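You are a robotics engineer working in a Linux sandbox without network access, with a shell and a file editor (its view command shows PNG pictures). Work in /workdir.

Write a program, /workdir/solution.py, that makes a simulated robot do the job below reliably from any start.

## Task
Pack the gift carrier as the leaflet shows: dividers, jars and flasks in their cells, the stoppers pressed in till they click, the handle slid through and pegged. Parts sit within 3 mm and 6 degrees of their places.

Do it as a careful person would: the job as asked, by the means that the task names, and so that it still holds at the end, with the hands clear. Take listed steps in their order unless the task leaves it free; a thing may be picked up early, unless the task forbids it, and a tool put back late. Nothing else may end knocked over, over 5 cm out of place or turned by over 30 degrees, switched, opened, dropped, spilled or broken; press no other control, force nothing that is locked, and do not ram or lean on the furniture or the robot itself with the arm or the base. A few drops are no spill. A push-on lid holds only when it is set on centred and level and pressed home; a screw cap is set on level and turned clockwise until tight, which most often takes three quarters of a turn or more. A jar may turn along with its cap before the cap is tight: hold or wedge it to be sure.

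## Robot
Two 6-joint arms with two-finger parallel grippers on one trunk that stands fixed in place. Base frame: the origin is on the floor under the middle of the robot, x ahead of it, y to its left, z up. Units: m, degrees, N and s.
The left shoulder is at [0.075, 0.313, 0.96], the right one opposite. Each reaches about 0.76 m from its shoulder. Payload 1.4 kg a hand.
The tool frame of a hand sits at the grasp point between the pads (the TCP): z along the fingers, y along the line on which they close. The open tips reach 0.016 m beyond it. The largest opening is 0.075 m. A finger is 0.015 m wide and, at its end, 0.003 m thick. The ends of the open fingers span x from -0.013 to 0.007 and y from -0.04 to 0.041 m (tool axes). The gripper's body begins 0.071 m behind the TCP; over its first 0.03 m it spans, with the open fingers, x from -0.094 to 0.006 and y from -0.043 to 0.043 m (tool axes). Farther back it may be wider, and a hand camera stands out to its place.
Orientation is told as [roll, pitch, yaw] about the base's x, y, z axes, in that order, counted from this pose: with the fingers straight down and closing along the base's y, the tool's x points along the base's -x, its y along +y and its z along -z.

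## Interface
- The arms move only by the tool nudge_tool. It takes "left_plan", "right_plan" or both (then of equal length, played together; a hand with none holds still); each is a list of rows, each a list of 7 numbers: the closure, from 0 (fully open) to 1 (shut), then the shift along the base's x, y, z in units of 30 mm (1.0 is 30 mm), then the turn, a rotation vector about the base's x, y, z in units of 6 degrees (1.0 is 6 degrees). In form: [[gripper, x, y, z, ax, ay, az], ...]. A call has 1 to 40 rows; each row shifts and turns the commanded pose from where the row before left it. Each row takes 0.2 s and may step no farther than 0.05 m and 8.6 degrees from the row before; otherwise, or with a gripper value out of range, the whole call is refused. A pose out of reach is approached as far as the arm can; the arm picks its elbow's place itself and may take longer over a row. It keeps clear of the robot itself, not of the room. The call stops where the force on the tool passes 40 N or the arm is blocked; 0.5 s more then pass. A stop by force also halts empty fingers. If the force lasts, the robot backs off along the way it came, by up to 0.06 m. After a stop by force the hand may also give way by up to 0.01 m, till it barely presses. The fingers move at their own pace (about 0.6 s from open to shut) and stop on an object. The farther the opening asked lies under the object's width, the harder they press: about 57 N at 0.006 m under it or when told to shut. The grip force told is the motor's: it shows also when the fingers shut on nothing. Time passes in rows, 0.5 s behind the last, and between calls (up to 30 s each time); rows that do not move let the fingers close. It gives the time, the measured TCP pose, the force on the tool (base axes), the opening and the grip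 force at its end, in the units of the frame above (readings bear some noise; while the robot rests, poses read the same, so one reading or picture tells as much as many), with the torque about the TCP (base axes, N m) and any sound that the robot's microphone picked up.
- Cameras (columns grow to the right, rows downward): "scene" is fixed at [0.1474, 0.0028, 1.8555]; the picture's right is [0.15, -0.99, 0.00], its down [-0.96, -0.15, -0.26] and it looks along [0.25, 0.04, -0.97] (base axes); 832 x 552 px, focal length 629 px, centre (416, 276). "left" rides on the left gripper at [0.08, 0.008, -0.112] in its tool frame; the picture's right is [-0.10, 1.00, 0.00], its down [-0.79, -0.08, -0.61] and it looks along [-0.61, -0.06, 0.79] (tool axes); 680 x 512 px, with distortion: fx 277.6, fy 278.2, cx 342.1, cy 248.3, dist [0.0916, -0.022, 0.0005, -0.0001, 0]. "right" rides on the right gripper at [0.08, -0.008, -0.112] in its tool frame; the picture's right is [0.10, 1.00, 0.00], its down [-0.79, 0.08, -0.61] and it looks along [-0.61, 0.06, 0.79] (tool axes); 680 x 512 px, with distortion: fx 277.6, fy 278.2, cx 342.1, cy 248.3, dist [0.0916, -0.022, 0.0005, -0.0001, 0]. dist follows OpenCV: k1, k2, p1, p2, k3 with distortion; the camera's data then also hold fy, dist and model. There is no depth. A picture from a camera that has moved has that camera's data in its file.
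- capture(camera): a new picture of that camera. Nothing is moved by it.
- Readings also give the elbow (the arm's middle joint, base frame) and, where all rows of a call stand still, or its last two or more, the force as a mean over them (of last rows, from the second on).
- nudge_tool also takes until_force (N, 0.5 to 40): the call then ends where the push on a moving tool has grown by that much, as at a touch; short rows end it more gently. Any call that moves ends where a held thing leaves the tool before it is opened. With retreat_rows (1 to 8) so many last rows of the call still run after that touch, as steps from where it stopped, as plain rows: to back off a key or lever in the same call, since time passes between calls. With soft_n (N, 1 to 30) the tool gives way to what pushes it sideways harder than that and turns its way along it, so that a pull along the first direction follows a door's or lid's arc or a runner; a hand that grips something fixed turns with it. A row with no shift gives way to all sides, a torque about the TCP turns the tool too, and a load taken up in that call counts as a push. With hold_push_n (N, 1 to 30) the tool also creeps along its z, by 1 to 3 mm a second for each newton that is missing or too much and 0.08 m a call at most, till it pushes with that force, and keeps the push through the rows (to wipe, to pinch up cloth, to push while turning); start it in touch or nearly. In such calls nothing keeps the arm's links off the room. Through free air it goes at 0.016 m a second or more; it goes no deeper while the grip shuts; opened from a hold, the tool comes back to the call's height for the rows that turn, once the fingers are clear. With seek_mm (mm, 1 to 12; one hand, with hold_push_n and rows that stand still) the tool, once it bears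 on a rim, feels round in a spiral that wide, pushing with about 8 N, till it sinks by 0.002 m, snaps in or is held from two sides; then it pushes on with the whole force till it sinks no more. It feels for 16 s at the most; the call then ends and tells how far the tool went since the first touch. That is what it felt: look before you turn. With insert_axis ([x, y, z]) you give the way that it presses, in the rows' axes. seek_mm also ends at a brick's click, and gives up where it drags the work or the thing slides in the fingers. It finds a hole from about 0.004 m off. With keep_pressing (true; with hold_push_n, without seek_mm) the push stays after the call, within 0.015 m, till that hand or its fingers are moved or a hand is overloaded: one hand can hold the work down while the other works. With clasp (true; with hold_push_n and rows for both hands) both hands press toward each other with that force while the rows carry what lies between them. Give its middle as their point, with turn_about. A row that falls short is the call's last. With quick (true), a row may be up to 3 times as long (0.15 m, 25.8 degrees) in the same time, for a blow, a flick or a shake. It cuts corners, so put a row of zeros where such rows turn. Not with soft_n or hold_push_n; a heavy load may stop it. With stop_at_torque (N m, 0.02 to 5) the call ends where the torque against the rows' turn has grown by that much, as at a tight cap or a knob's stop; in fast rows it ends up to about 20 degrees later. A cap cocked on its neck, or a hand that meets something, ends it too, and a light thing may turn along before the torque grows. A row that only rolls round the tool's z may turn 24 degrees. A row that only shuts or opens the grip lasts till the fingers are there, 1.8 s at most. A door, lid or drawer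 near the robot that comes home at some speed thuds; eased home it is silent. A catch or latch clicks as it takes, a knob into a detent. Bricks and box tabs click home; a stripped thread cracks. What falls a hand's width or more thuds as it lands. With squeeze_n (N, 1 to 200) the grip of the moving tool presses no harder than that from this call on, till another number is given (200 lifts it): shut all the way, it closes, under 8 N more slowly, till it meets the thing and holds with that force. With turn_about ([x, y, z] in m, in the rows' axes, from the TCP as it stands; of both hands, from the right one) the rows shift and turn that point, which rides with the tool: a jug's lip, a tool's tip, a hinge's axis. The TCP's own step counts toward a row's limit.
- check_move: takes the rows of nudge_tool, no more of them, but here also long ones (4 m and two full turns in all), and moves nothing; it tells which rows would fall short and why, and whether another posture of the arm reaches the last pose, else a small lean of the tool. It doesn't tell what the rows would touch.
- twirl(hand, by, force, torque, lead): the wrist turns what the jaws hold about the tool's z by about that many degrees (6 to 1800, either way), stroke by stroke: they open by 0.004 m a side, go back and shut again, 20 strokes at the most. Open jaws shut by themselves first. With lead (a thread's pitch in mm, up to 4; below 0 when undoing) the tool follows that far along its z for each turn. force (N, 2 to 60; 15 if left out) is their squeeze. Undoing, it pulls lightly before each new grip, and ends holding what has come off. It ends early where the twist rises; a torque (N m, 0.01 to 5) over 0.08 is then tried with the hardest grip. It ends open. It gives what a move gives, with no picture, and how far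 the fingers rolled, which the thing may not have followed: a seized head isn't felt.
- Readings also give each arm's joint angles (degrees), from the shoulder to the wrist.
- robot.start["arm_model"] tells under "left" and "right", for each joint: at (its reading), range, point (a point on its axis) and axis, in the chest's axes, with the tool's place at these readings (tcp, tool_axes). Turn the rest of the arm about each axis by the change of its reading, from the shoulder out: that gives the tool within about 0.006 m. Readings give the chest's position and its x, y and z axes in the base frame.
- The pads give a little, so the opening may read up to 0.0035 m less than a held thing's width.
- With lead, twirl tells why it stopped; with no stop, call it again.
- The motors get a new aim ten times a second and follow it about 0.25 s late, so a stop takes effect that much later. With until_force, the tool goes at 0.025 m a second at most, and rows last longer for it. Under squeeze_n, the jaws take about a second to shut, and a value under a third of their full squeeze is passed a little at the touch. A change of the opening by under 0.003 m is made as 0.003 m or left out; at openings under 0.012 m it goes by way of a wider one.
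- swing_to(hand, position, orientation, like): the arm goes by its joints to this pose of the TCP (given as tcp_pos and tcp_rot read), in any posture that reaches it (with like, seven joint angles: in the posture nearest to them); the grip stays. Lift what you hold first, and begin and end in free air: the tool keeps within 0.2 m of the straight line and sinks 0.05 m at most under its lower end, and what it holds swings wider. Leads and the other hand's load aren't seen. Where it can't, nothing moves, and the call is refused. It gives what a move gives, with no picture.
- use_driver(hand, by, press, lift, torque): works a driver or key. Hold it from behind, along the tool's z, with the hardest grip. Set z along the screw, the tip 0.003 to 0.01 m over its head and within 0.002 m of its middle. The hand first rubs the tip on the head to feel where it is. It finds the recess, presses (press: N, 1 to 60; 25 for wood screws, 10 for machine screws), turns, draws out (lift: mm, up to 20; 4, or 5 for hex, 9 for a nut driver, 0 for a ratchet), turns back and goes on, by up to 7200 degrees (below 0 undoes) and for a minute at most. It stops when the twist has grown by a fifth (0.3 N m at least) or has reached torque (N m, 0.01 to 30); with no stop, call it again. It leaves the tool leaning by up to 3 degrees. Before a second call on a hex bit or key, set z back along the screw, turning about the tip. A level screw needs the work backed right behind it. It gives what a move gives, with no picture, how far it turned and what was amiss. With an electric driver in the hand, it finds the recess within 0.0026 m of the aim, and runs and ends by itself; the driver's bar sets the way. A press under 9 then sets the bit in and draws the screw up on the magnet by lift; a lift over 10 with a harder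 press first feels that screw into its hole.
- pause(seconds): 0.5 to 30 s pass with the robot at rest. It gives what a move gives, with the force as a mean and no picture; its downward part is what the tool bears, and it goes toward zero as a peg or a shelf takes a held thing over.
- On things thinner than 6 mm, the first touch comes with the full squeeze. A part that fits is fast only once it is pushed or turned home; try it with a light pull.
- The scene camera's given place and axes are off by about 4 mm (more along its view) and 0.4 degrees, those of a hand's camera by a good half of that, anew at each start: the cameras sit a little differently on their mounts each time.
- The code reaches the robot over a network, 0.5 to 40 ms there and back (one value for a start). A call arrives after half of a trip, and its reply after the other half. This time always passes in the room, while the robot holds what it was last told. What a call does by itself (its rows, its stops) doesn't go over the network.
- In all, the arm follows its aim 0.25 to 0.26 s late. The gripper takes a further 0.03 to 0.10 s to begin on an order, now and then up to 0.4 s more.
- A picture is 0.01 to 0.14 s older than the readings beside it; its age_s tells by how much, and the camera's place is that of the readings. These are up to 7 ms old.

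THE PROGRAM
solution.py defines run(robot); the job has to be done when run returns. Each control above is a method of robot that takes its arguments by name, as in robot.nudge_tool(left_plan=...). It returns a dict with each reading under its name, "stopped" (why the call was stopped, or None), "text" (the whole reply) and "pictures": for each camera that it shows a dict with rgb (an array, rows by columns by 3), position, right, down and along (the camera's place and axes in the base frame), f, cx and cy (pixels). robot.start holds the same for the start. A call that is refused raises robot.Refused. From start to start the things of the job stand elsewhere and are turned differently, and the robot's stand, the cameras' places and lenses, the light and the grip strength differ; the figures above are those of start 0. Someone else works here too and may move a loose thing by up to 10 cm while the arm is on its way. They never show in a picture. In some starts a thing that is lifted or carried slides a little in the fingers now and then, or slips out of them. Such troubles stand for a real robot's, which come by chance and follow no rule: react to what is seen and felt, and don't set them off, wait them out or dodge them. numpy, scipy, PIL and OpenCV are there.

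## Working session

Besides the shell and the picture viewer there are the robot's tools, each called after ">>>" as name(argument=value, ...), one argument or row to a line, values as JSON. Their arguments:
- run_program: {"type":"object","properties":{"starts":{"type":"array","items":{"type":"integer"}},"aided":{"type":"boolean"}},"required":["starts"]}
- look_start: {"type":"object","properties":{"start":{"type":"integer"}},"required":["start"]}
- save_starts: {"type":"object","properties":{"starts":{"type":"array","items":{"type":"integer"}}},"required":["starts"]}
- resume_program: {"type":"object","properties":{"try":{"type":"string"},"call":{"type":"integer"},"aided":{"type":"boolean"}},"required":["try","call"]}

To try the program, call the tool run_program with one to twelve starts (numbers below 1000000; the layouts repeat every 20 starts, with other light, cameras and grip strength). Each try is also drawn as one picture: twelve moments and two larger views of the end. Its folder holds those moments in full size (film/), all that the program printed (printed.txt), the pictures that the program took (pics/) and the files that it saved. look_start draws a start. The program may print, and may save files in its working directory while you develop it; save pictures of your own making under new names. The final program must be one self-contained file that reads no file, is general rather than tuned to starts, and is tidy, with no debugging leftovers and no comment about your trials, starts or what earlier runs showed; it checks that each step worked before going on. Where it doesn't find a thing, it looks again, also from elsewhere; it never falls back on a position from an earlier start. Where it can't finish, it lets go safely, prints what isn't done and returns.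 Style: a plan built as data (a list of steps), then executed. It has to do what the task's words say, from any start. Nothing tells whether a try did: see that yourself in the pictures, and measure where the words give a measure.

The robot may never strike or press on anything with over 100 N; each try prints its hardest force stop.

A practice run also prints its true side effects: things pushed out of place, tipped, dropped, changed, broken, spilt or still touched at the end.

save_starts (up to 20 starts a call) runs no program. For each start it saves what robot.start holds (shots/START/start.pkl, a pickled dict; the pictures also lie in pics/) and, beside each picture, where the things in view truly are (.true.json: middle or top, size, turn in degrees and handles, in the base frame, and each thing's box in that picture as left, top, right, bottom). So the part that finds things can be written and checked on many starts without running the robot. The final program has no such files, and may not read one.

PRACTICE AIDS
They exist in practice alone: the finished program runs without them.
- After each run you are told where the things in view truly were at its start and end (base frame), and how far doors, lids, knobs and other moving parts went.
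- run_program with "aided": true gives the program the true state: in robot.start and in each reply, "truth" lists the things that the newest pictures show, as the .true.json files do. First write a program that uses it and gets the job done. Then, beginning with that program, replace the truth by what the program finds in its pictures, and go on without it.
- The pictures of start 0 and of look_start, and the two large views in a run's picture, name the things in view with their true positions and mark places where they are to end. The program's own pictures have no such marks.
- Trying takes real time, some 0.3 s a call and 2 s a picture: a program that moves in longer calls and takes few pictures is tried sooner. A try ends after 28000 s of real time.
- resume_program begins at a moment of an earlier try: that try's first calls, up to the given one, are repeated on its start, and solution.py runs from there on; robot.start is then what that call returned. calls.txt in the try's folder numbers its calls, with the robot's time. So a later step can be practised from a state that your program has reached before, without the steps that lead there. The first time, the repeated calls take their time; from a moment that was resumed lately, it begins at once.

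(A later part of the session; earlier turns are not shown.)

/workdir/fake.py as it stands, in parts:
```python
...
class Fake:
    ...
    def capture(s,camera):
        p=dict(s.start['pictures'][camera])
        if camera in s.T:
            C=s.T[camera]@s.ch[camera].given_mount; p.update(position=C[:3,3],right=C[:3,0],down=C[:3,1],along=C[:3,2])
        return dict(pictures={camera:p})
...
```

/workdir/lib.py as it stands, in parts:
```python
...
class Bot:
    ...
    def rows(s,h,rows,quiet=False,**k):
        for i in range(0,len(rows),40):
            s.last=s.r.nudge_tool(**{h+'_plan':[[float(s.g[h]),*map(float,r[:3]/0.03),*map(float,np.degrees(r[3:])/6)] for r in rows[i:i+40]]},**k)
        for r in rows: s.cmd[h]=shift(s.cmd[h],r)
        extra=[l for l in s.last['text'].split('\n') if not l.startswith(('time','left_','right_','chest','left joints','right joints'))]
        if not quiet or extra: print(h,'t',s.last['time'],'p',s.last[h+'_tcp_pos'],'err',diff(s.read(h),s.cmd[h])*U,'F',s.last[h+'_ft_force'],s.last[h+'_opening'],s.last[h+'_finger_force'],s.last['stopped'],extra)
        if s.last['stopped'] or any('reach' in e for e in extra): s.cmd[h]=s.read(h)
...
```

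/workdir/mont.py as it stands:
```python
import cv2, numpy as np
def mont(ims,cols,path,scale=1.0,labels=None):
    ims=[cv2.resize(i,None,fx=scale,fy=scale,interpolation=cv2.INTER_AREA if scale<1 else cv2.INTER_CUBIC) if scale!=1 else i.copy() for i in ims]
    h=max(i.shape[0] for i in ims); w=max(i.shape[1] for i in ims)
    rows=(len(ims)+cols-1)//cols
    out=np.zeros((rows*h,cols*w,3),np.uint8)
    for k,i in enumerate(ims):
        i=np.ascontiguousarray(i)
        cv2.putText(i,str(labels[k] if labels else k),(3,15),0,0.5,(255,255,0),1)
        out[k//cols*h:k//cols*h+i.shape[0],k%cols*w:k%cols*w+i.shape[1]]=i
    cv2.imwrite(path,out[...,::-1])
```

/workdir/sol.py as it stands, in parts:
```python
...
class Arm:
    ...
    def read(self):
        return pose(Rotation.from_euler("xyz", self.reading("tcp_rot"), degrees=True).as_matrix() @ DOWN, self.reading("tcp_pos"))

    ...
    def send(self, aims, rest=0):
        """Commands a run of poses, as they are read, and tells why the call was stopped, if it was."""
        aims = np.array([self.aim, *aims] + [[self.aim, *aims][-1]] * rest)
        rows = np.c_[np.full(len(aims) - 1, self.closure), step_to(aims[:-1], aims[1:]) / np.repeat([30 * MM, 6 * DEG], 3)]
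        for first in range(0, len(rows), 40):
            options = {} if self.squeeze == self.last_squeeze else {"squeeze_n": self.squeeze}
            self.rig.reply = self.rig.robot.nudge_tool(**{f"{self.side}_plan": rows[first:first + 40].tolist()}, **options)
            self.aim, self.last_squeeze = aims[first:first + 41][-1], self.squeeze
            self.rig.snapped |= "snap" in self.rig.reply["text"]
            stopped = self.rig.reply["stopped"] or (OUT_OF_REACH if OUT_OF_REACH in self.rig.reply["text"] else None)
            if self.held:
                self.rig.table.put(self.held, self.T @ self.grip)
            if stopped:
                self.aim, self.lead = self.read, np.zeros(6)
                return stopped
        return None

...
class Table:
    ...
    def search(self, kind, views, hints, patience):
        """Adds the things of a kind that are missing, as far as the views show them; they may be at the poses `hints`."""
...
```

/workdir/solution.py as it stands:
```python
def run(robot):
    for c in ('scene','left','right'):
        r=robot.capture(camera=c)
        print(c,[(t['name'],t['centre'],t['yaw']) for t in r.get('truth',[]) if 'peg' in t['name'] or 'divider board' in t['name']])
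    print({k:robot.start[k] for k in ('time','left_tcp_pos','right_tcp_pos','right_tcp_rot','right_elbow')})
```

```bash
cd /workdir; cp sol.py solution.py; python - <<'E'
import glob,cv2,numpy as np,json
from mont import mont
run='056_start137'
fs=sorted(glob.glob('runs/%s/pics/*.png'%run),key=lambda f:int(f.split('/')[-1].split('_')[0]))
fs2=[f for f in fs if not f.split('/')[-1].startswith('000')]
caps={int(l.split()[0]):f for l,f in zip([l for l in open('runs/%s/calls.txt'%run) if 'capture' in l],fs2)}
ims=[cv2.resize(cv2.imread(caps[c])[310:470,550:790,::-1],None,fx=2.2,fy=2.2,interpolation=cv2.INTER_CUBIC) for c in (51,158,831)]
mont(ims,3,'v/x.jpg',labels=[51,158,831])
E
sed -n '68,125p' runs/056_start137/calls.txt | tr '\n' ';' | sed 's/nudge_tool/n/g; s/capture/C/g'; echo; sed -n '190,210p' runs/056_start137/calls.txt | tr '\n' ';' | sed 's/nudge_tool/n/g; s/capture/C/g'; cat src/h_arm.py
```

```text
68 150.3 s C;69 154.4 s n;70 158.2 s n;71 158.3 s C;72 161.1 s n;73 161.1 s C;74 162.5 s n;75 163.7 s n;76 164.8 s n;77 165.8 s n;78 166.8 s n;79 167.7 s n;80 168.7 s n;81 169.8 s n;82 170.8 s n;83 172.7 s n;84 179.1 s n;85 183.2 s n;86 183.3 s C;87 183.3 s C;88 185.8 s n;89 187.8 s n;90 189.3 s n;91 190.7 s n;92 192.0 s n;93 193.4 s n;94 193.4 s C;95 193.5 s C;96 195.5 s n;97 196.5 s n;98 197.7 s n;99 198.6 s n;100 199.8 s n;101 200.7 s n;102 201.7 s n;103 202.6 s n;104 203.6 s n;105 204.5 s n;106 205.5 s n;107 206.4 s n;108 207.6 s n;109 209.9 s n;110 210.0 s C;111 210.0 s C;112 213.5 s n;113 219.2 s n;114 225.0 s n;115 225.0 s C;116 227.2 s n;117 227.2 s C;118 229.1 s n;119 230.2 s n;120 231.4 s n;121 232.5 s n;122 233.7 s n;123 234.6 s n;124 235.6 s n;125 236.7 s n;
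190 338.9 s C;191 343.9 s n;192 348.9 s n;193 348.9 s C;194 350.7 s n;195 350.8 s C;196 353.8 s n;197 354.9 s n;198 356.1 s n;199 357.4 s n;200 358.3 s n;201 359.4 s n;202 360.4 s n;203 361.6 s n;204 362.5 s n;205 364.3 s n;206 370.8 s n;207 375.9 s n;208 375.9 s C;209 375.9 s C;210 377.4 s n;# ---------------------------------------------------------------- moving an arm

ROOM, SAG = 20 * MM, 8 * MM
FIRM, HARDEST = 16, 34
LIGHT_SQUEEZE, FULL_SQUEEZE = 6, 200
STRETCHED = 28 * DEG
OUT_OF_REACH = "out of reach"
JOINT_COST = np.array([0.45, 0.4, 0.3, 0.2, 0.17, 0.12])


def expect(stopped, what):
    if stopped:
        raise (NoWay if stopped == OUT_OF_REACH else Trouble)(f"{what}: {stopped}")


class Route:
    """The search for a free way to some joint angles. Near its ends it may be as tight as they are."""

    def __init__(self, arm, goal, opening):
        self.arm, self.solids, self.care = arm, arm.rig.obstacles(arm), 1
        self.openings = np.linspace(arm.opening, opening, round(abs(opening - arm.opening) / (35 * MM) + 1.4))
        self.load = carry(arm.grip, arm.held.kind.skin) if arm.held else ()
        self.ends = np.array([arm.q, goal])
        self.places, self.spare = arm.chain.place(self.ends), self.clearance(self.ends) - 1 * MM

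    def clearance(self, q):
        return np.min([self.arm.clearance(q, self.solids, opening, self.load) for opening in self.openings], axis=0)

    def lean(self, q):
        """How far a vessel in the hand is from upright."""
        arm = self.arm
        return angle_between((arm.chain.place(q) @ arm.grip)[:, :3, 2], EZ) if arm.held and arm.held.kind.filled else 0 * q[:, 0]

    def free(self, q):
        apart = step_to(self.places[:, None], self.arm.chain.place(q))
        need = np.min(self.spare[:, None] + self.care * (0.2 * norm(apart[..., :3]) + 0.015 * norm(apart[..., 3:])), axis=0)
        clear = self.clearance(q) > np.minimum(need, self.care * ROOM)
        return clear & (self.lean(q) < self.lean(self.ends).max() + 18 * DEG / max(self.care, 0.45))

    def passable(self, starts, ends):
        """For pairs of joint angles: whether the straight way from one to the other is free."""
        starts, steps = np.broadcast_arrays(starts, ends - starts)
        lengths, clear, parts = norm(steps * JOINT_COST), np.ones(len(steps), bool), 1
        while (clear & (lengths > 0.008 * parts)).any():
            todo = clear & (lengths > 0.008 * parts)
            q = starts[todo] + steps[todo] * (np.arange(parts)[:, None, None] + 0.5) / parts
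            clear[todo] = self.free(q.reshape(-1, 6)).reshape(parts, -1).all(axis=0)
            parts *= 2
        return clear

    def waypoints(self, count, spread):
        """Free joint angles, drawn from round about both ends and the way between them."""
        chain, draw, (start, goal) = self.arm.chain, self.arm.rig.draw, self.ends
        blend, size = np.clip(draw.uniform(-0.7, 1.7, (1000, 1)), 0, 1), draw.uniform(size=(1000, 1))
        detours = size * draw.normal([-0.02, 0, 0.09, 0, 0, 0], [0.06, 0.06, 0.07, 0.1, 0.1, 0.3], (1000, 6))
        q = chain.solve(stepped(chain.place(start + blend * (goal - start)), detours))
        q = q + spread * size * draw.normal(size=q.shape) * (draw.uniform(size=size.shape) < 0.7)
        q = q[chain.slack(q) > 3 * DEG]
        return q[self.free(q)][:count]

    def find(self):
        start, goal = self.ends
        if self.arm.chain.slack(goal) < 0 or self.spare[1] < -8 * MM:
            raise NoWay(f"the {self.arm.side} arm cannot get there")
        if self.passable(start, goal[None])[0]:
            return self.ends
        for count, spread, self.care in ((50, 0, 1), (120, 0.2, 1), (150, 0.45, 0.7), (150, 0.8, 0.5), (200, 0.1, 0.3), (200, 0.5, 0.1)):
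            q = self.waypoints(count, spread)
            first, last = (np.r_[end[None], q[self.passable(end, q)]] for end in self.ends)
            paths = np.stack(np.broadcast_arrays(start, first[:, None], last, goal), -2).reshape(-1, 4, 6)
            lengths = norm(np.diff(paths, axis=1) * JOINT_COST)
            order = np.argsort(np.sum(lengths + 0.03 * (lengths > 0), axis=1))
            order = np.r_[order[:60], order[60::len(order) // 500 + 1]]
            for batch in np.array_split(order, len(order) // 30 + 1):
                for k in batch[self.passable(paths[batch, 1], paths[batch, 2])]:
                    return paths[k, np.r_[True, lengths[k] > 0]]
        raise NoWay(f"no free way for the {self.arm.side} arm")


class Arm:
    """An arm with its hand. `goal` is the true pose that it is sent to, and `lead` what its soft joints need on top."""

    def __init__(self, rig, side):
        self.rig, self.side = rig, side
        self.chain = Chain(rig.reply, side)
        self.body, self.hand = hand_solids(side), hand_balls(side)
        self.aim, self.lead = self.read, np.zeros(6)
        self.closure, self.squeeze, self.last_squeeze = 0.0, FULL_SQUEEZE, FULL_SQUEEZE
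        self.held = self.grip = self.seat = None
        self.offsets = []
        self.refuge, self.failures = None, 0

    def reading(self, name):
        return self.rig.reply[f"{self.side}_{name}"]

    @property
    def read(self):
        return pose(Rotation.from_euler("xyz", self.reading("tcp_rot"), degrees=True).as_matrix() @ DOWN, self.reading("tcp_pos"))

    @property
    def q(self):
        return self.chain.true_angles(self.read)

    @property
    def T(self):
        return self.chain.place(self.q)

    @property
    def goal(self):
        return self.chain.place(self.chain.true_angles(stepped(self.aim, -self.lead)))

    @property
    def opening(self):
        return self.reading("opening")

    def grasps(self, width):
        return self.opening > 1 * MM and abs(self.opening - width) < 4 * MM

    def links(self, q):
        """Both ends and the radius of the upper arm, the forearm and the two parts of the wrist."""
        _, points, axes = self.chain.frames(q)
        shoulder, elbow, bend, wrist = np.moveaxis(points[..., 1:5, :], -2, 0)
        across = axes[..., 4, :]
        ends = [(shoulder, elbow), (elbow, bend), (bend, wrist + 0.05 * across), (wrist, wrist + 0.07 * across)]
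        return [(*np.moveaxis(carry(self.chain.stand, np.stack(pair, -2)), -2, 0), radius)
                for pair, radius in zip(ends, (0.05, 0.048, 0.042, 0.038))]

    def solids(self, q):
        rods = [rod(a + radius * unit(a - b), b + radius * unit(b - a), radius + SAG / 2) for a, b, radius in self.links(q)]
        return sum(rods, (self.body + finger_solids(self.opening)).at(self.chain.place(q)))

    def pieces(self, T, opening):
        """The hand, its camera and the arm as convex sets of points, for what they cover in a picture."""
        hand = [carry(T, piece) for piece in finger_pieces(opening) + self.body.skins(0.02)]
        return hand + [rod(*link).skins(0.04)[0] for link in self.links(self.chain.solve(T))]

    def balls(self, q, opening, load=()):
        """Middles and radii of balls that fill the arm at a stack of joint angles; `load` are points that ride with the tool."""
        middles, radii, spread = self.hand
        T, load = self.chain.place(q), np.reshape(load, (-1, 3))
        points, radii = [carry(T, middles + np.multiply.outer(opening, spread)), carry(T, load)], [radii, np.zeros(len(load))]
        for (a, b, radius), count in zip(self.links(q)[1:], (7, 3, 3)):
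            points.append(np.linspace(a, b, count, axis=-2))
            radii.append(np.full(count, radius + SAG))
        return np.concatenate(points, -2), np.concatenate(radii)

    def clearance(self, q, solids, opening, load=()):
        return solids.gap(*self.balls(q, opening, load)).min(axis=-1)

    def send(self, aims, rest=0):
        """Commands a run of poses, as they are read, and tells why the call was stopped, if it was."""
        aims = np.array([self.aim, *aims] + [[self.aim, *aims][-1]] * rest)
        rows = np.c_[np.full(len(aims) - 1, self.closure), step_to(aims[:-1], aims[1:]) / np.repeat([30 * MM, 6 * DEG], 3)]
        for first in range(0, len(rows), 40):
            options = {} if self.squeeze == self.last_squeeze else {"squeeze_n": self.squeeze}
            self.rig.reply = self.rig.robot.nudge_tool(**{f"{self.side}_plan": rows[first:first + 40].tolist()}, **options)
            self.aim, self.last_squeeze = aims[first:first + 41][-1], self.squeeze
            self.rig.snapped |= "snap" in self.rig.reply["text"]
            stopped = self.rig.reply["stopped"] or (OUT_OF_REACH if OUT_OF_REACH in self.rig.reply["text"] else None)
            if self.held:
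                self.rig.table.put(self.held, self.T @ self.grip)
            if stopped:
                self.aim, self.lead = self.read, np.zeros(6)
                return stopped
        return None

    def paced(self, poses, pace):
        """Poses along a finely sampled path, one for each row, that start and end gently."""
        steps, bends = step_to(poses[:-1], poses[1:]), np.abs(np.diff(np.nan_to_num(self.chain.angles(poses)[:, 2])))
        along = np.r_[0, np.cumsum(np.max([norm(steps[:, :3]), 0.3 * norm(steps[:, 3:]), 0.25 * bends], axis=0) + 1e-9)]
        count = int(along[-1] / pace + 1.9)
        speeds = np.minimum(1, 0.4 * np.minimum(np.arange(count) + 1, count - np.arange(count)))
        while along[-1] / speeds.sum() * speeds.max() > pace:
            speeds = np.insert(speeds, len(speeds) // 2, min(1, speeds.max() + 0.2))
        at = np.interp(np.cumsum(speeds) / speeds.sum() * along[-1], along, np.arange(len(along)))
        whole = np.minimum(at.astype(int), len(steps) - 1)
        return list(stepped(poses[whole], steps[whole] * (at - whole)[:, None]))

    def line(self, *targets, pace=12 * MM, rest=1):
        """Moves the tool in straight lines through true poses."""
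        aims = []
        for a, b in zip((self.goal, *targets), targets):
            q = self.chain.solve(stepped(a, step_to(a, b) * np.linspace(0, 1, 12)[:, None]))
            if self.chain.slack(q).min() <= np.clip(self.chain.slack(q[0]) - 1 * DEG, -9 * DEG, -2 * DEG):
                raise NoWay("the way leads out of reach")
            aims += self.paced(stepped(self.chain.as_read(q), self.lead), pace)
        return self.send(aims, rest)

    def steer(self, goal, point, way, gains, give):
        """Changes the lead by shares of what a point of the tool misses its goal by: along the way, aside and in turn."""
        T = self.T
        miss, spin = (carry(goal, point[None]) - carry(T, point[None]))[0], gains[2] * step_to(T, goal)[3:]
        aside = miss - way * (miss @ way)
        change = gains[0] * way * (miss @ way) + gains[1] * unit(aside) * max(norm(aside) - give, 0)
        self.lead = self.lead + np.r_[change - np.cross(spin, T[:3, :3] @ point), spin]
        return miss @ way

    def creep(self, goals, point=np.zeros(3), give=0.0, turning=0.3):
        """Takes a point that rides with the tool along a row of poses, a call for each, making up for the joints' friction.

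        Where the point is guided by what it touches, it may `give` sideways by so much.
        """
        for goal in goals:
            end, start, here = carry(np.array([goal, self.goal, self.T]), point[None])[:, 0]
            way = unit(end - start)
            expect(self.line(goal, pace=8 * MM, rest=0), f"the {self.side} arm was stopped")
            lag = self.steer(goal, point, way, (0.5, 0.65, turning), give)
            if self.reading("ft_force") @ way < -FIRM or lag > 6 * MM + norm(np.cross(start - here, way)) or norm(self.lead[:3]) > 22 * MM:
                raise Blocked(f"the {self.side} hand is held up")

    def press(self, goal, point, way):
        """Pushes harder and harder, keeping a point of the tool in line, till something snaps home; then eases off."""
        aims, lead = [], self.lead
        while not self.rig.snapped and self.reading("ft_force") @ way > -HARDEST and len(aims) < 20:
            aims.append(self.aim)
            self.lead = self.lead + np.r_[3 * MM * way, 0, 0, 0]
            if self.line(goal, rest=0):
                aims, lead = [self.aim], np.zeros(6)
                break
            self.steer(goal, point, way, (0, 0.9, 0.3), 0)
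        self.lead = lead
        self.send(aims[::-1], rest=1)

    def relax(self):
        """Stops pressing on whatever the hand touches."""
        self.lead = np.zeros(6)
        return self.send(self.paced(np.array([self.aim, self.read]), 12 * MM))

    def open_to(self, opening):
        self.closure = float(np.clip(1 - opening / OPEN, 0, 1))
        return self.send([], rest=2)

    def travel(self, goal, opening=None, rest=2, tries=3):
        """Goes to true joint angles round all that is known to stand in the way, setting the opening meanwhile.

        A stretched arm sways, so it is given more time to come to rest. The robot's own aim cannot be read
        and may drift from the one noted here, which is therefore drawn towards where the empty hand stops.
        """
        path = Route(self, goal, self.opening if opening is None else opening).find()
        if opening is not None:
            self.closure = 1 - opening / OPEN
        self.lead, self.refuge = np.zeros(6), None
        aims = []
        for a, b in zip(path, path[1:]):
            poses = stepped(self.chain.as_read(np.linspace(a, b, 40)), self.lead)
            aims += self.paced(poses if aims else np.r_[self.aim[None], poses[1:]], (28 if self.held else 40) * MM)
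        stopped = self.send(aims, rest + 4 * int(goal[2] < STRETCHED))
        if stopped == OUT_OF_REACH and tries > 1:
            return self.travel(goal, opening, rest, tries - 1)
        if not self.held:
            self.aim = stepped(self.aim, 0.25 * step_to(self.aim, self.read))
        return expect(stopped, f"the {self.side} arm was stopped on its way")
```

View /workdir/v/x.jpg

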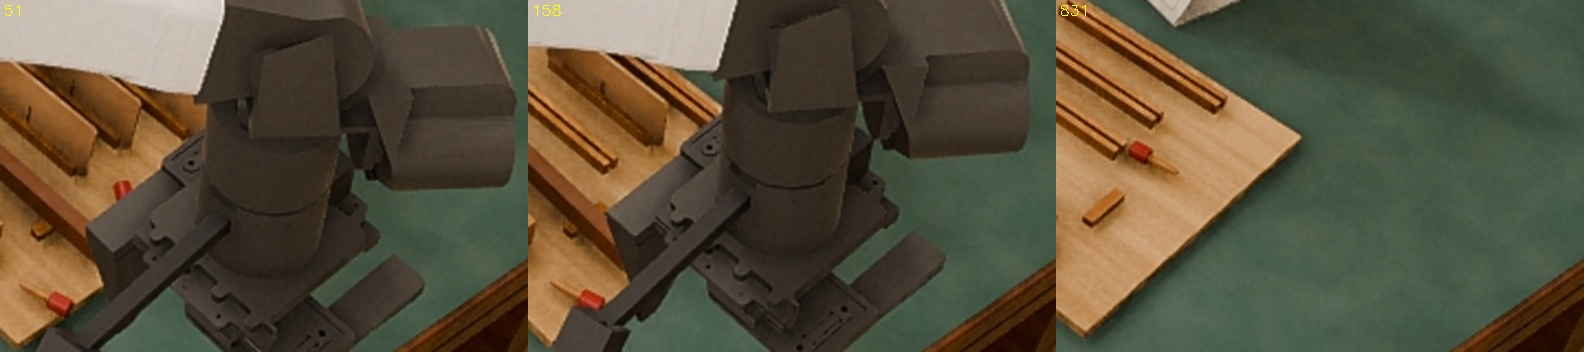

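```bash
cd /workdir; cat > probe.py <<'E'
def run(robot):
    r=robot.capture(camera='scene')
    print([(t['name'],t['centre'],t['yaw'],t['tilt']) for t in r.get('truth',[]) if 'peg' in t['name'] or 'divider' in t['name']])
    r=robot.capture(camera='left')
    print({k:robot.start[k] for k in ('time','left_tcp_pos','left_tcp_rot','left_ft_force','left_opening','left_joint angles')})
E
cp probe.py solution.py
```

```text
(no output)
```

>>> resume_program(
  try="056_start137",
  call=204,
  aided=true,
)

```text
start 137: the program ran to its end; ended at 363 s after 2 calls; force stops 0; side effects: gc cross0 is still touched; picture: runs/058_start137/film.png
truly, at the start (base frame, m): gift carrier middle [0.469, 0.138, 0.846], turned -95.0 degrees; long card divider middle [0.599, -0.143, 0.798], turned -87.0 degrees; carrier handle middle [0.45, -0.151, 0.787], turned -87.0 degrees; small ajvar jar middle [0.468, 0.332, 0.818], turned -90.0 degrees; brandy flask middle [0.598, 0.55, 0.827], turned 123.0 degrees; small plum butter jar middle [0.444, 0.625, 0.788], turned 4.0 degrees; brandy flask middle [0.564, 0.398, 0.827], turned 90.0 degrees; small apricot jar middle [0.468, 0.42, 0.818], turned -90.0 degrees; brandy flask middle [0.567, 0.314, 0.827], turned 12.0 degrees; short card divider middle [0.549, -0.146, 0.798], turned -87.0 degrees; handle peg middle [0.401, -0.279, 0.777], turned 21.0 degrees; short card divider middle [0.502, -0.148, 0.798], turned -87.0 degrees; flask stopper middle [0.34, 0.501, 0.773], turned -37.0 degrees; flask stopper middle [0.523, 0.482, 0.783], turned -167.0 degrees; flask stopper middle [0.338, 0.353, 0.774], turned 8.0 degrees; preserves board middle [0.483, 0.42, 0.771], turned -90.0 degrees
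truly, at the end (base frame, m): gift carrier middle [0.381, 0.172, 0.846], turned -101.0 degrees; long card divider middle [0.38, 0.171, 0.794], turned -101.0 degrees; carrier handle middle [0.455, -0.155, 0.788], turned -91.0 degrees; small ajvar jar middle [0.468, 0.332, 0.818], turned -90.0 degrees; brandy flask middle [0.598, 0.55, 0.827], turned 123.0 degrees; small plum butter jar middle [0.444, 0.625, 0.788], turned 4.0 degrees; small apricot jar middle [0.468, 0.42, 0.818], turned -90.0 degrees; brandy flask middle [0.567, 0.314, 0.827], turned 12.0 degrees; short card divider middle [0.553, -0.148, 0.8], turned -87.0 degrees; handle peg middle [0.405, -0.28, 0.777], turned 21.0 degrees; short card divider middle [0.387, 0.204, 0.794], turned -11.0 degrees; handle peg middle [0.514, -0.251, 0.778], turned 149.0 degrees; flask stopper middle [0.34, 0.501, 0.773], turned -37.0 degrees; flask stopper middle [0.338, 0.353, 0.774], turned 8.0 degrees; divider board middle [0.498, -0.15, 0.779], turned -87.0 degrees; gift carrier leaflet middle [0.768, 0.104, 0.893], turned -96.0 degrees
[('long card divider', [0.38, 0.171, 0.794], -101.0, 0), ('short card divider', [0.554, -0.148, 0.8], -87.0, 12), ('handle peg', [0.405, -0.28, 0.777], 21.0, 91), ('short card divider', [0.387, 0.204, 0.794], -11.0, 0), ('divider board', [0.498, -0.15, 0.779], -87.0, 1)]
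{'time': 362.5, 'left_tcp_pos': [0.5552, -0.1082, 0.8102], 'left_tcp_rot': [27.0, -38.9, -104.4], 'left_ft_force': [-2.2, 4.3, 3.2], 'left_opening': 0.0057, 'left_joint angles': [37.3, 63.6, 0.0, 56.3, 17.6, 70.1, -49.7]}
```

```bash
cd /workdir; cp sol.py solution.py; python - <<'E'
import glob,re,collections
C=collections.Counter(); O=collections.Counter(); rows=[]
for f in sorted(glob.glob('runs/0[3-5]*/dev.txt')):
    L=open(f).read().split('\n')
    for i,l in enumerate(L):
        if ' pick ' in l and 'divider' in l:
            fit=next((m for m in L[i+1:i+3] if 'fit' in m and 'divider' in m),None)
            op=next((m for m in L[i+1:i+7] if 'opening' in m),None)
            if fit and 'tilt' in fit:
                a,b=re.search(r'tilt (\d+)/(\d+)',fit).groups(); C[int(a),int(b)]+=1
                if int(a)>=5: rows.append((f.split('/')[1],l[:90],fit.strip(),op))
            if op: O[round(float(op.split()[2])*2)/2]+=1
print(sorted(C.items())); print(sorted(O.items()))
for r in rows: print(*r,sep=' | ')
E
cat src/f_fit.py src/j_find.py
```

```text
[((0, 0), 86), ((1, 0), 96), ((1, 3), 1), ((1, 5), 1), ((1, 7), 2), ((2, 0), 16), ((2, 3), 2), ((2, 4), 1), ((2, 7), 2), ((3, 0), 5), ((3, 3), 2), ((3, 4), 1), ((3, 5), 2), ((3, 7), 1), ((4, 4), 1), ((4, 5), 1), ((5, 4), 1), ((5, 5), 4), ((6, 0), 2), ((6, 7), 5), ((7, 7), 10), ((9, 7), 1), ((14, 7), 1), ((48, 48), 1), ((89, 90), 1), ((90, 90), 1)]
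[(2.0, 231), (2.5, 7)]
033_start61 |  177  pick short divider right at 554.9 -255.1 798.1 up 0.99 grip -38.2 0.0 50.0 lean -14  | 181    fit short divider rr 0.63 n243 d 1.3 -1.5 -0.7 -0.2 -0.6 -0.2 err 2.4 -2.5 0.1 tilt 7/7 |  189    opening 2.2 52.9
035_start45 |  112  pick short divider right at 501.2 -356.9 798.1 up 1.00 grip -37.9 0.0 50.0 lean -7 t | 116    fit short divider rr 0.72 n234 d 2.5 0.7 1.0 0.1 -6.8 -0.1 err 0.5 -0.0 1.1 tilt 7/7 |  124    opening 2.1 55.0
037_start63 |  269  pick short divider right at 215.4 -10.1 761.1 up 0.02 grip -48.8 -16.6 28.0 lean -90 | 273    fit short divider rr 0.67 n269 d 0.1 0.6 2.1 0.5 -0.9 0.2 err -1.3 -0.5 2.5 tilt 90/90 | None
037_start63 |  393  pick short divider right at 216.2 -9.8 760.9 up -0.02 grip -25.8 -15.7 28.0 lean -90 | 397    fit short divider rr 0.73 n272 d 0.6 -0.7 2.1 -0.1 1.5 -0.0 err 0.6 -1.5 2.2 tilt 89/90 | None
040_start67 |  166  pick short divider right at 541.9 -355.5 797.8 up 1.00 grip -37.9 0.0 50.0 lean -7 t | 170    fit short divider rr 0.67 n235 d -1.1 -1.2 -1.7 0.7 -5.9 -0.2 err -0.6 -3.9 -2.9 tilt 6/7 BAD |  178    opening 2.1 58.0
041_start78 |   95  pick long divider left at 390.3 111.5 795.9 up 1.00 grip -48.7 0.0 53.9 lean 7 tilt  | 99    fit long divider ll 0.50 n302 d -1.7 0.5 2.0 0.1 2.8 0.3 err -3.5 0.4 3.2 tilt 6/0 BAD |  107    opening 2.5 51.1
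041_start81 |  151  pick short divider right at 551.6 -252.7 797.7 up 1.00 grip -37.9 0.0 50.0 lean -7 t | 155    fit short divider rr 0.69 n264 d -0.0 0.6 -0.2 0.2 -3.8 -0.0 err 0.2 -0.8 -0.6 tilt 5/5 |  163    opening 2.2 53.0
042_start77 |  180  pick short divider left at 478.8 -16.1 1017.8 up 0.66 grip -41.6 0.0 53.0 lean -35 t | 184    fit short divider ll 0.74 n220 d 3.3 -2.0 -1.1 0.1 0.1 0.4 err 2.1 -2.5 0.3 tilt 48/48 |  192    opening 2.0 52.8
044_start88 |  116  pick short divider right at 502.6 -265.0 797.8 up 1.00 grip -38.2 0.0 50.0 lean -14  | 120    fit short divider rr 0.74 n225 d -0.4 -0.5 -1.2 -1.0 -6.9 0.1 err -1.1 -1.4 -1.9 tilt 7/7 |  128    opening 2.2 59.9
044_start88 |  163  pick short divider right at 550.2 -269.4 797.8 up 1.00 grip -37.9 0.0 50.0 lean -7 t | 167    fit short divider rr 0.72 n222 d -0.1 -0.9 -1.1 -0.6 -7.0 -0.1 err 0.5 -2.4 -3.0 tilt 7/7 |  175    opening 1.9 59.3
045_start94 |  166  pick short divider right at 497.2 -290.7 798.6 up 1.00 grip -37.9 0.0 50.0 lean -7 t | 170    fit short divider rr 0.78 n210 d 1.6 -0.7 -0.0 -0.1 -5.2 -0.1 err -3.4 -0.5 0.1 tilt 5/5 |  178    opening 2.1 51.4
045_start97 |  121  pick short divider left at 500.5 -149.0 797.9 up 1.00 grip -39.6 0.0 49.6 lean -42 t | 125    fit short divider ll 0.74 n259 d 3.6 -0.4 -1.1 0.4 -6.8 0.1 err 3.6 1.2 -2.6 tilt 7/7 BAD |  133    opening 2.1 52.9
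048_start100 |  112  pick short divider right at 497.2 -213.9 797.7 up 1.00 grip 15.2 0.0 53.4 lean -28 t | 116    fit short divider rr 0.77 n213 d 2.0 -2.8 3.1 0.1 -5.1 0.3 err -2.4 -2.1 2.6 tilt 5/5 BAD |  124    opening 1.9 56.4
048_start101 |  158  pick short divider right at 553.0 -249.9 797.8 up 1.00 grip 27.8 0.0 50.0 lean -14 t | 162    fit short divider rr 0.69 n175 d -2.9 1.0 -3.8 -0.3 -3.1 -0.8 err 1.6 1.3 -4.3 tilt 5/5 BAD |  170    opening 2.3 53.1
049_start107 |  112  pick short divider right at 499.2 -348.7 798.1 up 1.00 grip -37.9 0.0 50.0 lean -7 t | 116    fit short divider rr 0.76 n237 d 1.4 0.1 0.1 1.1 -7.0 -0.4 err 4.4 0.1 -0.8 tilt 7/7 BAD |  124    opening 2.1 58.4
049_start107 |  159  pick short divider right at 547.2 -344.8 798.0 up 1.00 grip -37.9 0.0 50.0 lean -7 t | 163    fit short divider rr 0.75 n237 d 1.5 0.5 2.0 1.1 -6.8 -0.2 err 4.5 0.2 1.1 tilt 7/7 BAD |  171    opening 2.1 57.8
049_start114 |  112  pick short divider right at 504.0 -283.0 797.8 up 1.00 grip -37.9 0.0 50.0 lean -7 t | 116    fit short divider rr 0.67 n225 d 1.1 0.5 -0.2 -0.1 -5.7 0.0 err -0.9 0.7 -1.5 tilt 6/7 |  124    opening 2.1 50.9
049_start114 |  166  pick short divider right at 551.8 -284.4 797.8 up 1.00 grip 37.8 0.0 50.0 lean -14 t | 170    fit short divider rr 0.67 n168 d 1.4 -5.0 2.0 0.2 -7.3 0.1 err -0.5 -6.4 0.8 tilt 7/7 BAD |  178    opening 2.1 50.4
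051_start117 |  170  pick short divider left at 546.1 -140.8 797.4 up 1.00 grip -39.6 0.0 49.6 lean -42 t | 174    fit short divider ll 0.63 n214 d 6.8 -0.0 0.1 0.5 -1.6 -0.3 err 7.0 -0.6 -0.5 tilt 5/4 BAD |  182    opening 2.4 52.8
051_start117 |  212  pick short divider right at 497.8 -143.9 797.7 up 0.99 grip -38.2 0.0 50.0 lean -14  | 216    fit short divider rr 0.56 n267 d -6.7 3.4 2.1 1.2 -6.5 4.9 err 5.9 -10.8 1.3 tilt 14/7 BAD |  224    opening 2.7 53.2
051_start120 |  112  pick short divider right at 508.2 -221.0 797.7 up 1.00 grip -28.6 0.0 50.0 lean -21  | 116    fit short divider rr 0.74 n231 d 1.0 -2.6 2.7 0.1 -6.2 0.5 err -2.0 -3.3 1.1 tilt 6/7 BAD |  124    opening 2.1 57.1
051_start122 |  191  pick short divider right at 366.7 -24.2 795.7 up 1.00 grip -37.9 0.0 50.0 lean -7 ti | 195    fit short divider rr 0.80 n176 d -1.2 0.6 -2.7 2.2 0.1 -0.2 err -2.7 1.9 -2.0 tilt 6/0 |  203    opening 2.2 54.7
052_start117 |  212  pick short divider right at 497.8 -143.9 797.7 up 0.99 grip -38.2 0.0 50.0 lean -14  | 216    fit short divider rr 0.63 n261 d -9.2 4.7 1.9 0.8 -1.8 4.8 err 3.4 -9.5 1.1 tilt 9/7 BAD |  224    opening 2.2 52.4
055_start125 |  152  pick short divider right at 558.2 -363.1 798.2 up 1.00 grip 28.1 0.0 50.0 lean -7 ti | 156    fit short divider rr 0.63 n217 d 5.2 0.4 0.4 0.2 6.6 -0.5 err -0.5 -2.1 -0.3 tilt 7/7 | None
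055_start125 |  159  pick short divider right at 563.4 -362.7 798.7 up 0.99 grip -37.9 0.0 50.0 lean -7 t | 163    fit short divider rr 0.62 n298 d -0.7 -0.8 -0.2 0.2 -0.2 -0.0 err -1.1 -2.9 -0.5 tilt 6/7 |  171    opening 2.0 55.0
055_start128 |  117  pick short divider right at 500.1 -262.1 797.9 up 1.00 grip -38.2 0.0 50.0 lean -14  | 121    fit short divider rr 0.78 n229 d 1.3 -0.2 0.1 -0.7 -6.4 0.3 err 0.0 1.1 -1.0 tilt 7/7 |  129    opening 2.0 60.2
055_start129 |  152  pick short divider right at 450.9 -246.4 797.3 up 1.00 grip 27.4 0.0 50.0 lean -21 t | 156    fit short divider rr 0.79 n181 d -0.1 0.8 1.7 0.4 -6.1 -0.2 err 1.3 -1.3 0.7 tilt 6/7 |  164    opening 2.1 53.0
# ---------------------------------------------------------------- matching outlines

def lab_image(view):
    if "lab" not in view.cache:
        smooth = cv2.GaussianBlur(view.rgb.astype(np.float32) / 255, (0, 0), 0.6)
        view.cache["lab"] = cv2.cvtColor(smooth, cv2.COLOR_RGB2Lab)
    return view.cache["lab"]


def in_sight(view, points, others):
    """Which points the view shows, with the robot and the solids `others` in the way."""
    seen = sample(view.free, np.round(view.project(points))) > 0
    if seen.any():
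        seen[seen] = ~others.hides(points[seen], view.T[:3, 3])
    return seen


def edge_peaks(view, pixels, normals, reach):
    """The five strongest edges across each outline point: their offsets in pixels and strengths from 0 to 1."""
    offsets = np.arange(-reach - 1.5, reach + 1.6, 0.5)
    line = pixels[:, None] + normals[:, None] * offsets[:, None]
    aside = (normals[:, ::-1] * [-1.3, 1.3])[:, None]
    profile = sum(sample(lab_image(view), line + k * aside) for k in (-1, 0, 1)) / 3
    slope = norm(profile[:, 2:] - profile[:, :-2])
    before, middle, after = slope[:, :-2], slope[:, 1:-1], slope[:, 2:]
    peak = (middle > before) & (middle >= after) & (sample(view.free, np.round(line[:, 2:-2])) > 0)
    where = offsets[2:-2] + 0.25 * (before - after) / np.minimum(before - 2 * middle + after, -1e-6) * peak
    strength = peak * middle ** 2 / (middle ** 2 + 2.5 ** 2)
    best = np.argsort(-strength, axis=1)[:, :5]
    return np.take_along_axis(where, best, 1).T, np.take_along_axis(strength, best, 1).T


def outline_terms(shape, T, view, others, reach):
    """How each seen outline point moves across its edge with the pose, and the edges found near it."""
    points, tangents, seen = shape.outline(carry(inverse(T), view.T[None, :3, 3])[0])
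    points, tangents = carry(T, points[seen]), tangents[seen] @ T[:3, :3].T
    seen = in_sight(view, points, others + shape.opaque.at(T))
    seen &= np.abs(dot(unit(points - view.T[:3, 3]), tangents)) < 0.97
    points, tangents = points[seen], tangents[seen]
    if not len(points):
        return np.zeros((6, 0)), np.zeros((5, 0)), np.zeros((5, 0))
    pixels = view.project(points)
    normals = unit(view.project(points + 1e-4 * tangents) - pixels)[:, ::-1] * [-1, 1]
    by_shift = np.stack([dot((view.project(points + 1e-5 * axis) - pixels), normals) for axis in np.eye(3)], 1) / 1e-5
    motion = np.c_[by_shift, np.cross(points - T[:3, 3], by_shift)]
    return motion.T, *edge_peaks(view, pixels, normals, reach)


class Match:
    """A pose, the share of its outline that lies on edges, the count of outline points and the pose's covariance."""

    def __init__(self, T, score=0.0, count=0, covariance=np.eye(6)):
        self.T, self.score, self.count, self.covariance = T, score, count, covariance


def freedom(shift, spin, R=np.eye(3)):
    """The ways in which a pose may be off: spreads in millimetres and degrees along and about the axes of R."""
    spreads = np.r_[np.broadcast_to(shift, 3) * MM, np.broadcast_to(spin, 3) * DEG]
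    return (np.kron(np.eye(2), R) * spreads)[:, spreads > 0]


def fit(shape, T, views, ways, others=Solids(), reaches=(8, 3), seeds=400):
    """The pose near T at which the shape's outline lies best on the edges in the views."""
    start, total = T, np.zeros(ways.shape[1])
    draw = np.random.default_rng(0)
    for round_, reach in enumerate(reaches):
        terms = [outline_terms(shape, T, view, others, reach) for view in views]
        count = sum(motion.shape[1] for motion, _, _ in terms)
        if count < 8:
            return Match(start)
        motion, where, strength = (np.hstack(part) for part in zip(*terms))
        motion, where, strength = ways.T @ motion, where[:, None], strength[:, None]
        share = min(1, 200 / count)

        def agreement(changes, blur):
            miss = where - changes @ motion
            return miss, strength * np.exp(-0.5 * (miss / blur) ** 2)

        changes = np.zeros((1, len(total)))
        if reach > 3:
            grid = np.arange(-2 * reach, 2 * reach + 1) / 2
            table = (strength * np.exp(-0.5 * ((where - grid[:, None]) / 1.3) ** 2)).max(axis=0)
            table[[0, -1]] = table.mean()
            drawn = draw.normal(size=(seeds, len(total))) * draw.uniform(0.2, 1.3, (seeds, 1)) / (1 + 2 * round_)
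            cells = np.clip(2 * (drawn @ motion + reach) + 0.5, 0, len(grid) - 1).astype(int)
            changes = np.r_[changes, drawn[np.argsort(-table[cells, np.arange(count)].sum(axis=1))[:5]]]
        for blur in (2.0, 1.5, 1.2, 1.0, 1.0) if reach > 3 else (1.2, 1.0, 0.8, 0.8, 0.8):
            miss, weights = agreement(changes, blur)
            pull = np.sum(weights ** 2 * miss, axis=0) / (np.sum(weights ** 2, axis=0) + 1e-12)
            weighted = motion * (share / blur ** 2 * weights.max(axis=0))[:, None]
            H = weighted @ motion.T + np.eye(len(total))
            changes = changes + np.linalg.solve(H, weighted @ pull[..., None] - (total + changes)[..., None])[..., 0]
        scores = agreement(changes, 1.0)[1].max(axis=0).mean(axis=-1)
        best = np.argmax(share * count * scores - 0.5 * dot(total + changes, total + changes))
        total = total + changes[best]
        T = stepped(start, ways @ total)
    return Match(T, scores[best], count, ways @ np.linalg.inv(H[best]) @ ways.T)


# ---------------------------------------------------------------- finding things

CELL = 3 * MM
CLUTTER_HEIGHT = 140
AREA = np.stack(np.meshgrid(np.arange(0.15, 0.78, CELL), np.arange(-0.72, 0.78, CELL), 0.0, indexing="ij"), -1)[:, :, 0]


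def cell_of(point):
    return tuple(np.clip(np.round((point[..., :2] - AREA[0, 0, :2]) / CELL).astype(int), 0, np.array(AREA.shape[:2]) - 1).T)


def likeness(view, pixels, tint):
    """How well the colour at the pixels suits a tint, from 0 to 1."""
    if "tones" not in view.cache:
        lightness, a, b = np.moveaxis(lab_image(view), -1, 0)
        hue, chroma, light = np.arctan2(b, a) / np.float32(DEG), np.hypot(a, b), lightness + 16
        wood = (np.abs(hue - WOOD[0]) < WOOD[1]) & (chroma > 25) & (view.free > 0)
        usual = [np.percentile(tone[wood], share) if wood.sum() > 500 else default
                 for tone, share, default in ((hue, 50, WOOD[0]), (light, 80, 78), (chroma / light, 30, 0.45))]
        view.cache["tones"] = np.dstack([hue - usual[0] + WOOD[0], light / usual[1], chroma / light / usual[2]]).astype(np.float32)
    off = (sample(view.cache["tones"], np.round(pixels))[..., :len(tint) // 2] - tint[::2]) / tint[1::2]
    return np.exp(-0.5 * dot(off, off))


def tint_map(views, tint, points):
    """How well the views agree that a tint is at each of the points; the nearer a view, the more it counts."""
    total, count = 0.0, 0.3
    for view in views:
        pixels = view.project(points)
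        sight = view.T[:3, 3] - points
        weight = sample(view.free, np.round(pixels)) * np.maximum(sight[..., 2], 0) * view.focal[0] / 1000 / dot(sight, sight)
        total, count = total + weight * likeness(view, pixels, tint), count + weight
    return np.float32(total / count)


def spots_of(mark, votes, yaws):
    """Where a mark that lies about the origin covers votes and has none round it: how well, the place and the yaw."""
    reach = int(norm(mark.halves).max() / CELL) + 6
    span = np.stack(np.meshgrid(*[np.arange(-reach, reach + 1) * CELL] * 2, 0.0, indexing="ij"), -1)[:, :, 0]
    found = []
    for yaw in yaws * DEG:
        gap = mark.gap(span @ turn(yaw * EZ))
        inside, around = gap < CELL / 2, (gap > CELL) & (gap < 5 * CELL)
        response = cv2.filter2D(votes, -1, np.float32(inside / inside.sum() - around / around.sum()))
        peaks = (response == cv2.dilate(response, np.ones((7, 7)))) & (response > 0.07)
        found += zip(response[peaks], AREA[peaks], itertools.repeat(yaw))
    return found


def find_board(shape, side, views, green):
    """A board is an oblong with the table's green all round it, within reach on its own side of the robot."""
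    found = spots_of(Solids(np.eye(4), shape.solids.halves[0], [False]), 1 - green, np.arange(-114, -65, 2))
    found, matches = [spot for spot in found if spot[1][1] * side > 0 and spot[1][0] < 0.62], []
    while found and len(matches) < 3:
        _, place, yaw = max(found, key=lambda spot: spot[0])
        found = [spot for spot in found if norm(spot[1] - place) > 20 * MM or abs(spot[2] - yaw) > 5 * DEG]
        T = pose(turn(yaw * EZ), place + BOARD * EZ)
        matches.append(fit(shape, T, views, freedom((4, 4, 8), (0.7, 0.7, 1.2)), reaches=(16, 10, 6, 3, 2), seeds=1200))
    if not matches:
        raise Lost("a board is not in sight")
    return max(matches, key=lambda match: match.score)


def best_views(kind, T, views, others, most):
    """The views that show most of a thing, and largest."""
    points = carry(T, kind.probes)
    worth = np.array([in_sight(view, points, others).mean() * view.focal[0] / norm(view.T[:3, 3] - points.mean(axis=0))
                      for view in views])
    return [views[k] for k in np.argsort(-worth)[:most] if worth[k] > 0.2 * worth.max()]


def leeway(kind, T, shift, lift, tilt, yaw):
    """How a thing at rest may differ from pose T: in place, height, tilt and yaw, in millimetres and degrees."""
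    ways = freedom((shift, shift, lift), (tilt, tilt, yaw))
    if kind.round:
        ways[3:] -= np.outer(T[:3, 2], T[:3, 2] @ ways[3:])
    ways[:3] += np.cross(T[:3, :3] @ kind.middle, ways[3:].T).T
    return ways


def has_tint(kind, T, views, others):
    """Whether the views show a kind's colour where its mark would be."""
    points = carry(T, kind.patch)
    weights, values = [], []
    for view in views:
        values.append(likeness(view, view.project(points[in_sight(view, points, others)]), kind.tint_at(T)))
        weights.append(np.full(len(values[-1]), view.focal[0] / norm(view.T[:3, 3] - T[:3, 3])))
    return np.concatenate(weights) @ (np.concatenate(values) - 0.24) > 0


def best_of(kind, poses, views, others):
    """The best match that is reached from some rough poses of one thing."""
    size, shape = kind.radius / MM, kind.shape
    views = best_views(kind, poses[0], views, others, 10)

    def merit(match):
        return match.score * (match.count > 15 * len(views))

    ways = min(2 + size / 8, 7), 1.5, 5 if kind.filled else 150 / size, 12 if kind.round else 3
    rough = [fit(shape, T, views[:5], leeway(kind, T, *ways), others, (14, 10, 6) if size > 30 else (8,)) for T in poses]
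    best = max((fit(shape, match.T, views, leeway(kind, match.T, 2, 2, 200 / size, 200 / size), others, (5, 3, 2))
                for match in sorted(rough, key=merit)[-3:]), key=merit) if views else Match(poses[0])
    if not merit(best) or not has_tint(kind, best.T, views, others):
        return Match(best.T)
    for slid in (0, 0.25, -0.25, 0) * int(best.score < kind.sure + 0.05):
        T = moved(best.T, slid * kind.radius * best.T[:3, 2] * [1, 1, 0])
        best = max(best, fit(shape, T, views, leeway(kind, T, 3, 3, 8, 8), others, (12, 6, 3, 2), 1500), key=merit)
    return best


class Table:
    """The table with its two boards and its clutter, and the things of the job on it."""

    def __init__(self, views, boards, points):
        self.things, self.lost, self.bad_spots, self.berth = [], [], [], np.zeros(2)
        self.lay(boards)
        on_board = self.fittings.gap(AREA + (BOARD - 5 * MM) * EZ)
        green = tint_map(views, GREEN, AREA + TABLE * EZ) > 0.5
        first, last = np.argmax(green.mean(axis=1) > 0.2), np.argmax(green.mean(axis=0) > 0.2)
        top = (AREA[..., 0] > AREA[first, 0, 0]) & (AREA[..., 1] > AREA[0, last, 1])
        patches = cv2.morphologyEx(np.uint8(top & ~green & (on_board > 12 * MM)), cv2.MORPH_OPEN, np.ones((23, 23)))
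        patches = cv2.connectedComponents(patches)[1]
        clutter = np.isin(patches, np.r_[patches[-1], patches[:, -1]]) & (patches > 0)
        self.edge = AREA[first, 0, 0]
        self.open = top & ~clutter & (AREA[..., 0] < max(T[0, 3] for T in boards) + 0.24)
        self.room = box((self.edge / MM, 2000), (AREA[0, last, 1] / MM, 2000), (0, TABLE / MM))
        for column in range(0, AREA.shape[1] - 6, 7):
            taken = clutter[:, column:column + 7].any(axis=1)
            if taken.any():
                x, y = AREA[np.argmax(taken), column, :2] / MM
                self.room += box((x, 1200), (y, y + 21), (TABLE / MM, TABLE / MM + CLUTTER_HEIGHT))
        tall = points[(points[:, 2] > TABLE + CLUTTER_HEIGHT * MM) & (points[:, 0] > boards[0][0, 3] + 0.15)] / MM
        if len(tall) > 10:
            low, high = np.percentile(tall, [3, 97], axis=0)
            self.room += box((low[0] - 15, 1200), (low[1] - 50, high[1] + 50), (TABLE / MM, high[2] + 60))
        self.open &= self.room.gap(AREA + (TABLE + 0.1) * EZ) > 0

    def lay(self, boards):
        self.boards = boards
        self.fittings = GLASS_BOARD.solids.at(boards[0]) + CARD_BOARD.solids.at(boards[1])
        self.ground = np.where(self.fittings.gap(AREA + (BOARD - 5 * MM) * EZ) < 0, BOARD, TABLE)

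    def follow_boards(self, views):
        """Notes where the boards are now, for they can be pushed."""
        self.lay([fit(shape, T, views, freedom((8, 8, 0), (0, 0, 2)), self.solids(), (24, 12, 6, 3, 2), 1500).T
                  for shape, T in zip((GLASS_BOARD, CARD_BOARD), self.boards)])

    def others(self, *but):
        """All things but these and the small parts that ride on them."""
        return [thing for thing in self.things if thing not in but and not (thing.step and thing.step.on and thing.host in but)]

    def riders(self, thing):
        """The solids of the small parts that ride on a thing."""
        return sum((each.solids for each in self.things if each.host is thing and each.step.on), Solids())

    def solids(self, *but):
        return sum((thing.solids for thing in self.others(*but)), Solids())

    def screens(self, *but):
        """What may stand in a camera's way."""
        return sum((thing.opaque for thing in self.things if (thing.host if thing.clicked else thing) not in but), self.fittings)

    def of(self, kind):
        return [thing for thing in self.things if thing.kind is kind]

    @property
    def carrier(self):
        return next(iter(self.of(KINDS["carrier"])), None)

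    def put(self, thing, T):
        """Notes a thing's new pose; what rides on it moves along."""
        for rider in self.things + self.lost:
            if rider.host is thing:
                self.put(rider, T @ inverse(thing.T) @ rider.T)
        thing.T = T

    def lose(self, thing):
        self.things.remove(thing)
        self.lost.append(thing)
        for rider in [rider for rider in self.things if rider.host is thing]:
            self.lose(rider)

    def regain(self, thing):
        self.lost.remove(thing)
        self.things.append(thing)
        for rider in [rider for rider in self.lost if rider.host is thing]:
            self.regain(rider)

    def found(self, kind, T):
        """Notes a find, which is the nearest of the lost things of its kind, or else a new one."""
        lost = [thing for thing in self.lost if thing.kind is kind and not thing.host]
        if not lost:
            return self.things.append(Thing(kind, T))
        thing = min(lost, key=lambda each: norm(each.T[:3, 3] - T[:3, 3]))
        self.put(thing, Thing(kind, T).twin_near(thing.T))
        return self.regain(thing)

    def guesses(self, kind, views):
        """Groups of rough poses, one for each berth of a kind and each spot that the colours suggest, the best first."""
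        for board, *place in BERTHS.get(kind.name, []):
            yield [self.boards[board] @ pose(p=np.array(place) * MM)]
        views, pieces = [copy.copy(view) for view in views], self.screens().skins(1)[len(self.fittings.poses):]
        for view in views:
            view.cover(view.pieces + pieces)
        found, allowed = [], self.open & (self.ground < BOARD) if kind.shape is CARRIER else self.open
        for rest in kind.rests:
            centre = carry(rest, kind.centre[None])[0]
            points = AREA + (self.ground + centre[2])[..., None] * EZ
            maps = [tint_map(views, kind.tint_at(rest), points)]
            if kind.top and rest[2, 2] > 0.9:
                maps.insert(0, tint_map(views, kind.top, AREA + (self.ground + 2 * kind.middle[2])[..., None] * EZ))
            elif centre[2] < 40 * MM:
                not_green = tint_map(views, ANY_TINT, points) - tint_map(views, GREEN, points)
                maps.append(np.where(self.ground < BOARD, 0.5 * maps[0] + 0.5 * not_green ** 4, 0.5 * maps[0]))
            yaws = np.arange(-180, 0, 4) if not kind.round else np.arange(0, 180, 45 if abs(rest[2, 2]) < 0.9 else 180)
            for votes in maps:
                spots = [spot for spot in spots_of(kind.mark.at(moved(rest, -centre)), votes * allowed, yaws) if allowed[cell_of(spot[1])]]
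                found += [(merit + (rank < 2), *spot) for rank, (merit, *spot) in enumerate(sorted(spots, key=lambda spot: -spot[0]))]
        found.sort(key=lambda spot: -spot[0])
        while found:
            _, place, yaw = found[0]
            found = [spot for spot in found if norm(spot[1] - place) > kind.radius / 4 + 6 * MM
                     or not kind.round and abs(np.sin(spot[2] - yaw)) > 0.15]
            heights = {self.ground[cell_of(place[:2] + step)] for step in circle(15 * MM, 8)} if allowed is self.open else {TABLE}
            yield [kind.put_at(rest, place + height * EZ, each) for height in sorted(heights) for rest in kind.rests
                   for each in (np.arange(12) * 30 * DEG if kind.round and abs(rest[2, 2]) < 0.9 else [yaw])]

    def fits_in(self, kind, T):
        """Whether a pose keeps clear of what is known, give or take a little."""
        gaps = self.solids().gap(carry(T, kind.core)), self.fittings.gap(carry(T, kind.patch))
        on_table = self.open[cell_of(carry(T, kind.middle[None])[0])] and carry(T, kind.skin)[:, 2].min() > TABLE - 10 * MM
        return on_table and min(np.percentile(gap, 25) for gap in gaps) > -0.5 * MM

    def search(self, kind, views, hints, patience):
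        """Adds the things of a kind that are missing, as far as the views show them; they may be at the poses `hints`."""
        wanted, doubtful = CONTENTS.get(kind.name, 1), []
        if len(self.of(kind)) == wanted:
            return
        groups = ([T for T in poses if self.fits_in(kind, T)] for poses in self.guesses(kind, views))
        for poses in itertools.chain(([T] for T in hints), itertools.islice(filter(None, groups), patience + 2 * wanted)):
            match = best_of(kind, poses, views, self.screens())
            if match.score < kind.sure:
                doubtful += [match] * bool(match.score > kind.sure - 0.1)
            elif self.fits_in(kind, match.T):
                self.found(kind, match.T)
            if len(self.of(kind)) == wanted:
                return
        for match in sorted(doubtful, key=lambda match: -match.score):
            if len(self.of(kind)) < wanted and self.fits_in(kind, match.T):
                self.found(kind, match.T)
```

```bash
cd /workdir; python - <<'E'
import glob,cv2,numpy as np,json
run='056_start132'
L=[l.split() for l in open('runs/%s/calls.txt'%run)]
print(' '.join(l[0] for l in L if l[3]=='capture' and 280<int(l[0])<1250))
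E
```

```text
290 291 301 302 306 308 321 322 335 336 342 343 351 352 355 357 370 371 379 380 383 385 398 399 412 413 421 422 425 427 440 441 453 454 457 459 473 474 491 493 506 507 513 514 520 521 526 527 533 534 540 541 546 547 554 555 560 561 566 567 573 574 579 580 585 586 591 592 598 606 608 611 613 626 627 655 656 660 662 675 676 684 685 688 690 703 704 710 711 724 725 728 730 743 744 750 751 757 758 764 765 771 772 778 779 785 786 793 794 800 801 807 808 814 815 821 822 828 829 835 836 843 844 850 851 857 858 864 865 871 872 878 879 885 886 892 900 902 904 906 919 920 926 927 933 934 940 941 947 948 954 955 961 962 969 970 976 977 983 984 990 991 997 998 1004 1005 1011 1012 1018 1026 1028 1030 1032 1045 1046 1052 1053 1059 1060 1065 1066 1072 1073 1079 1080 1087 1088 1127 1128 1131 1133 1146 1147 1172 1173 1176 1178 1191 1199 1201 1204 1206 1208 1210 1212 1214 1216 1218 1220 1222 1224 1226 1228 1230 1232 1234 1236 1238 1240 1242 1244 1246 1248
```

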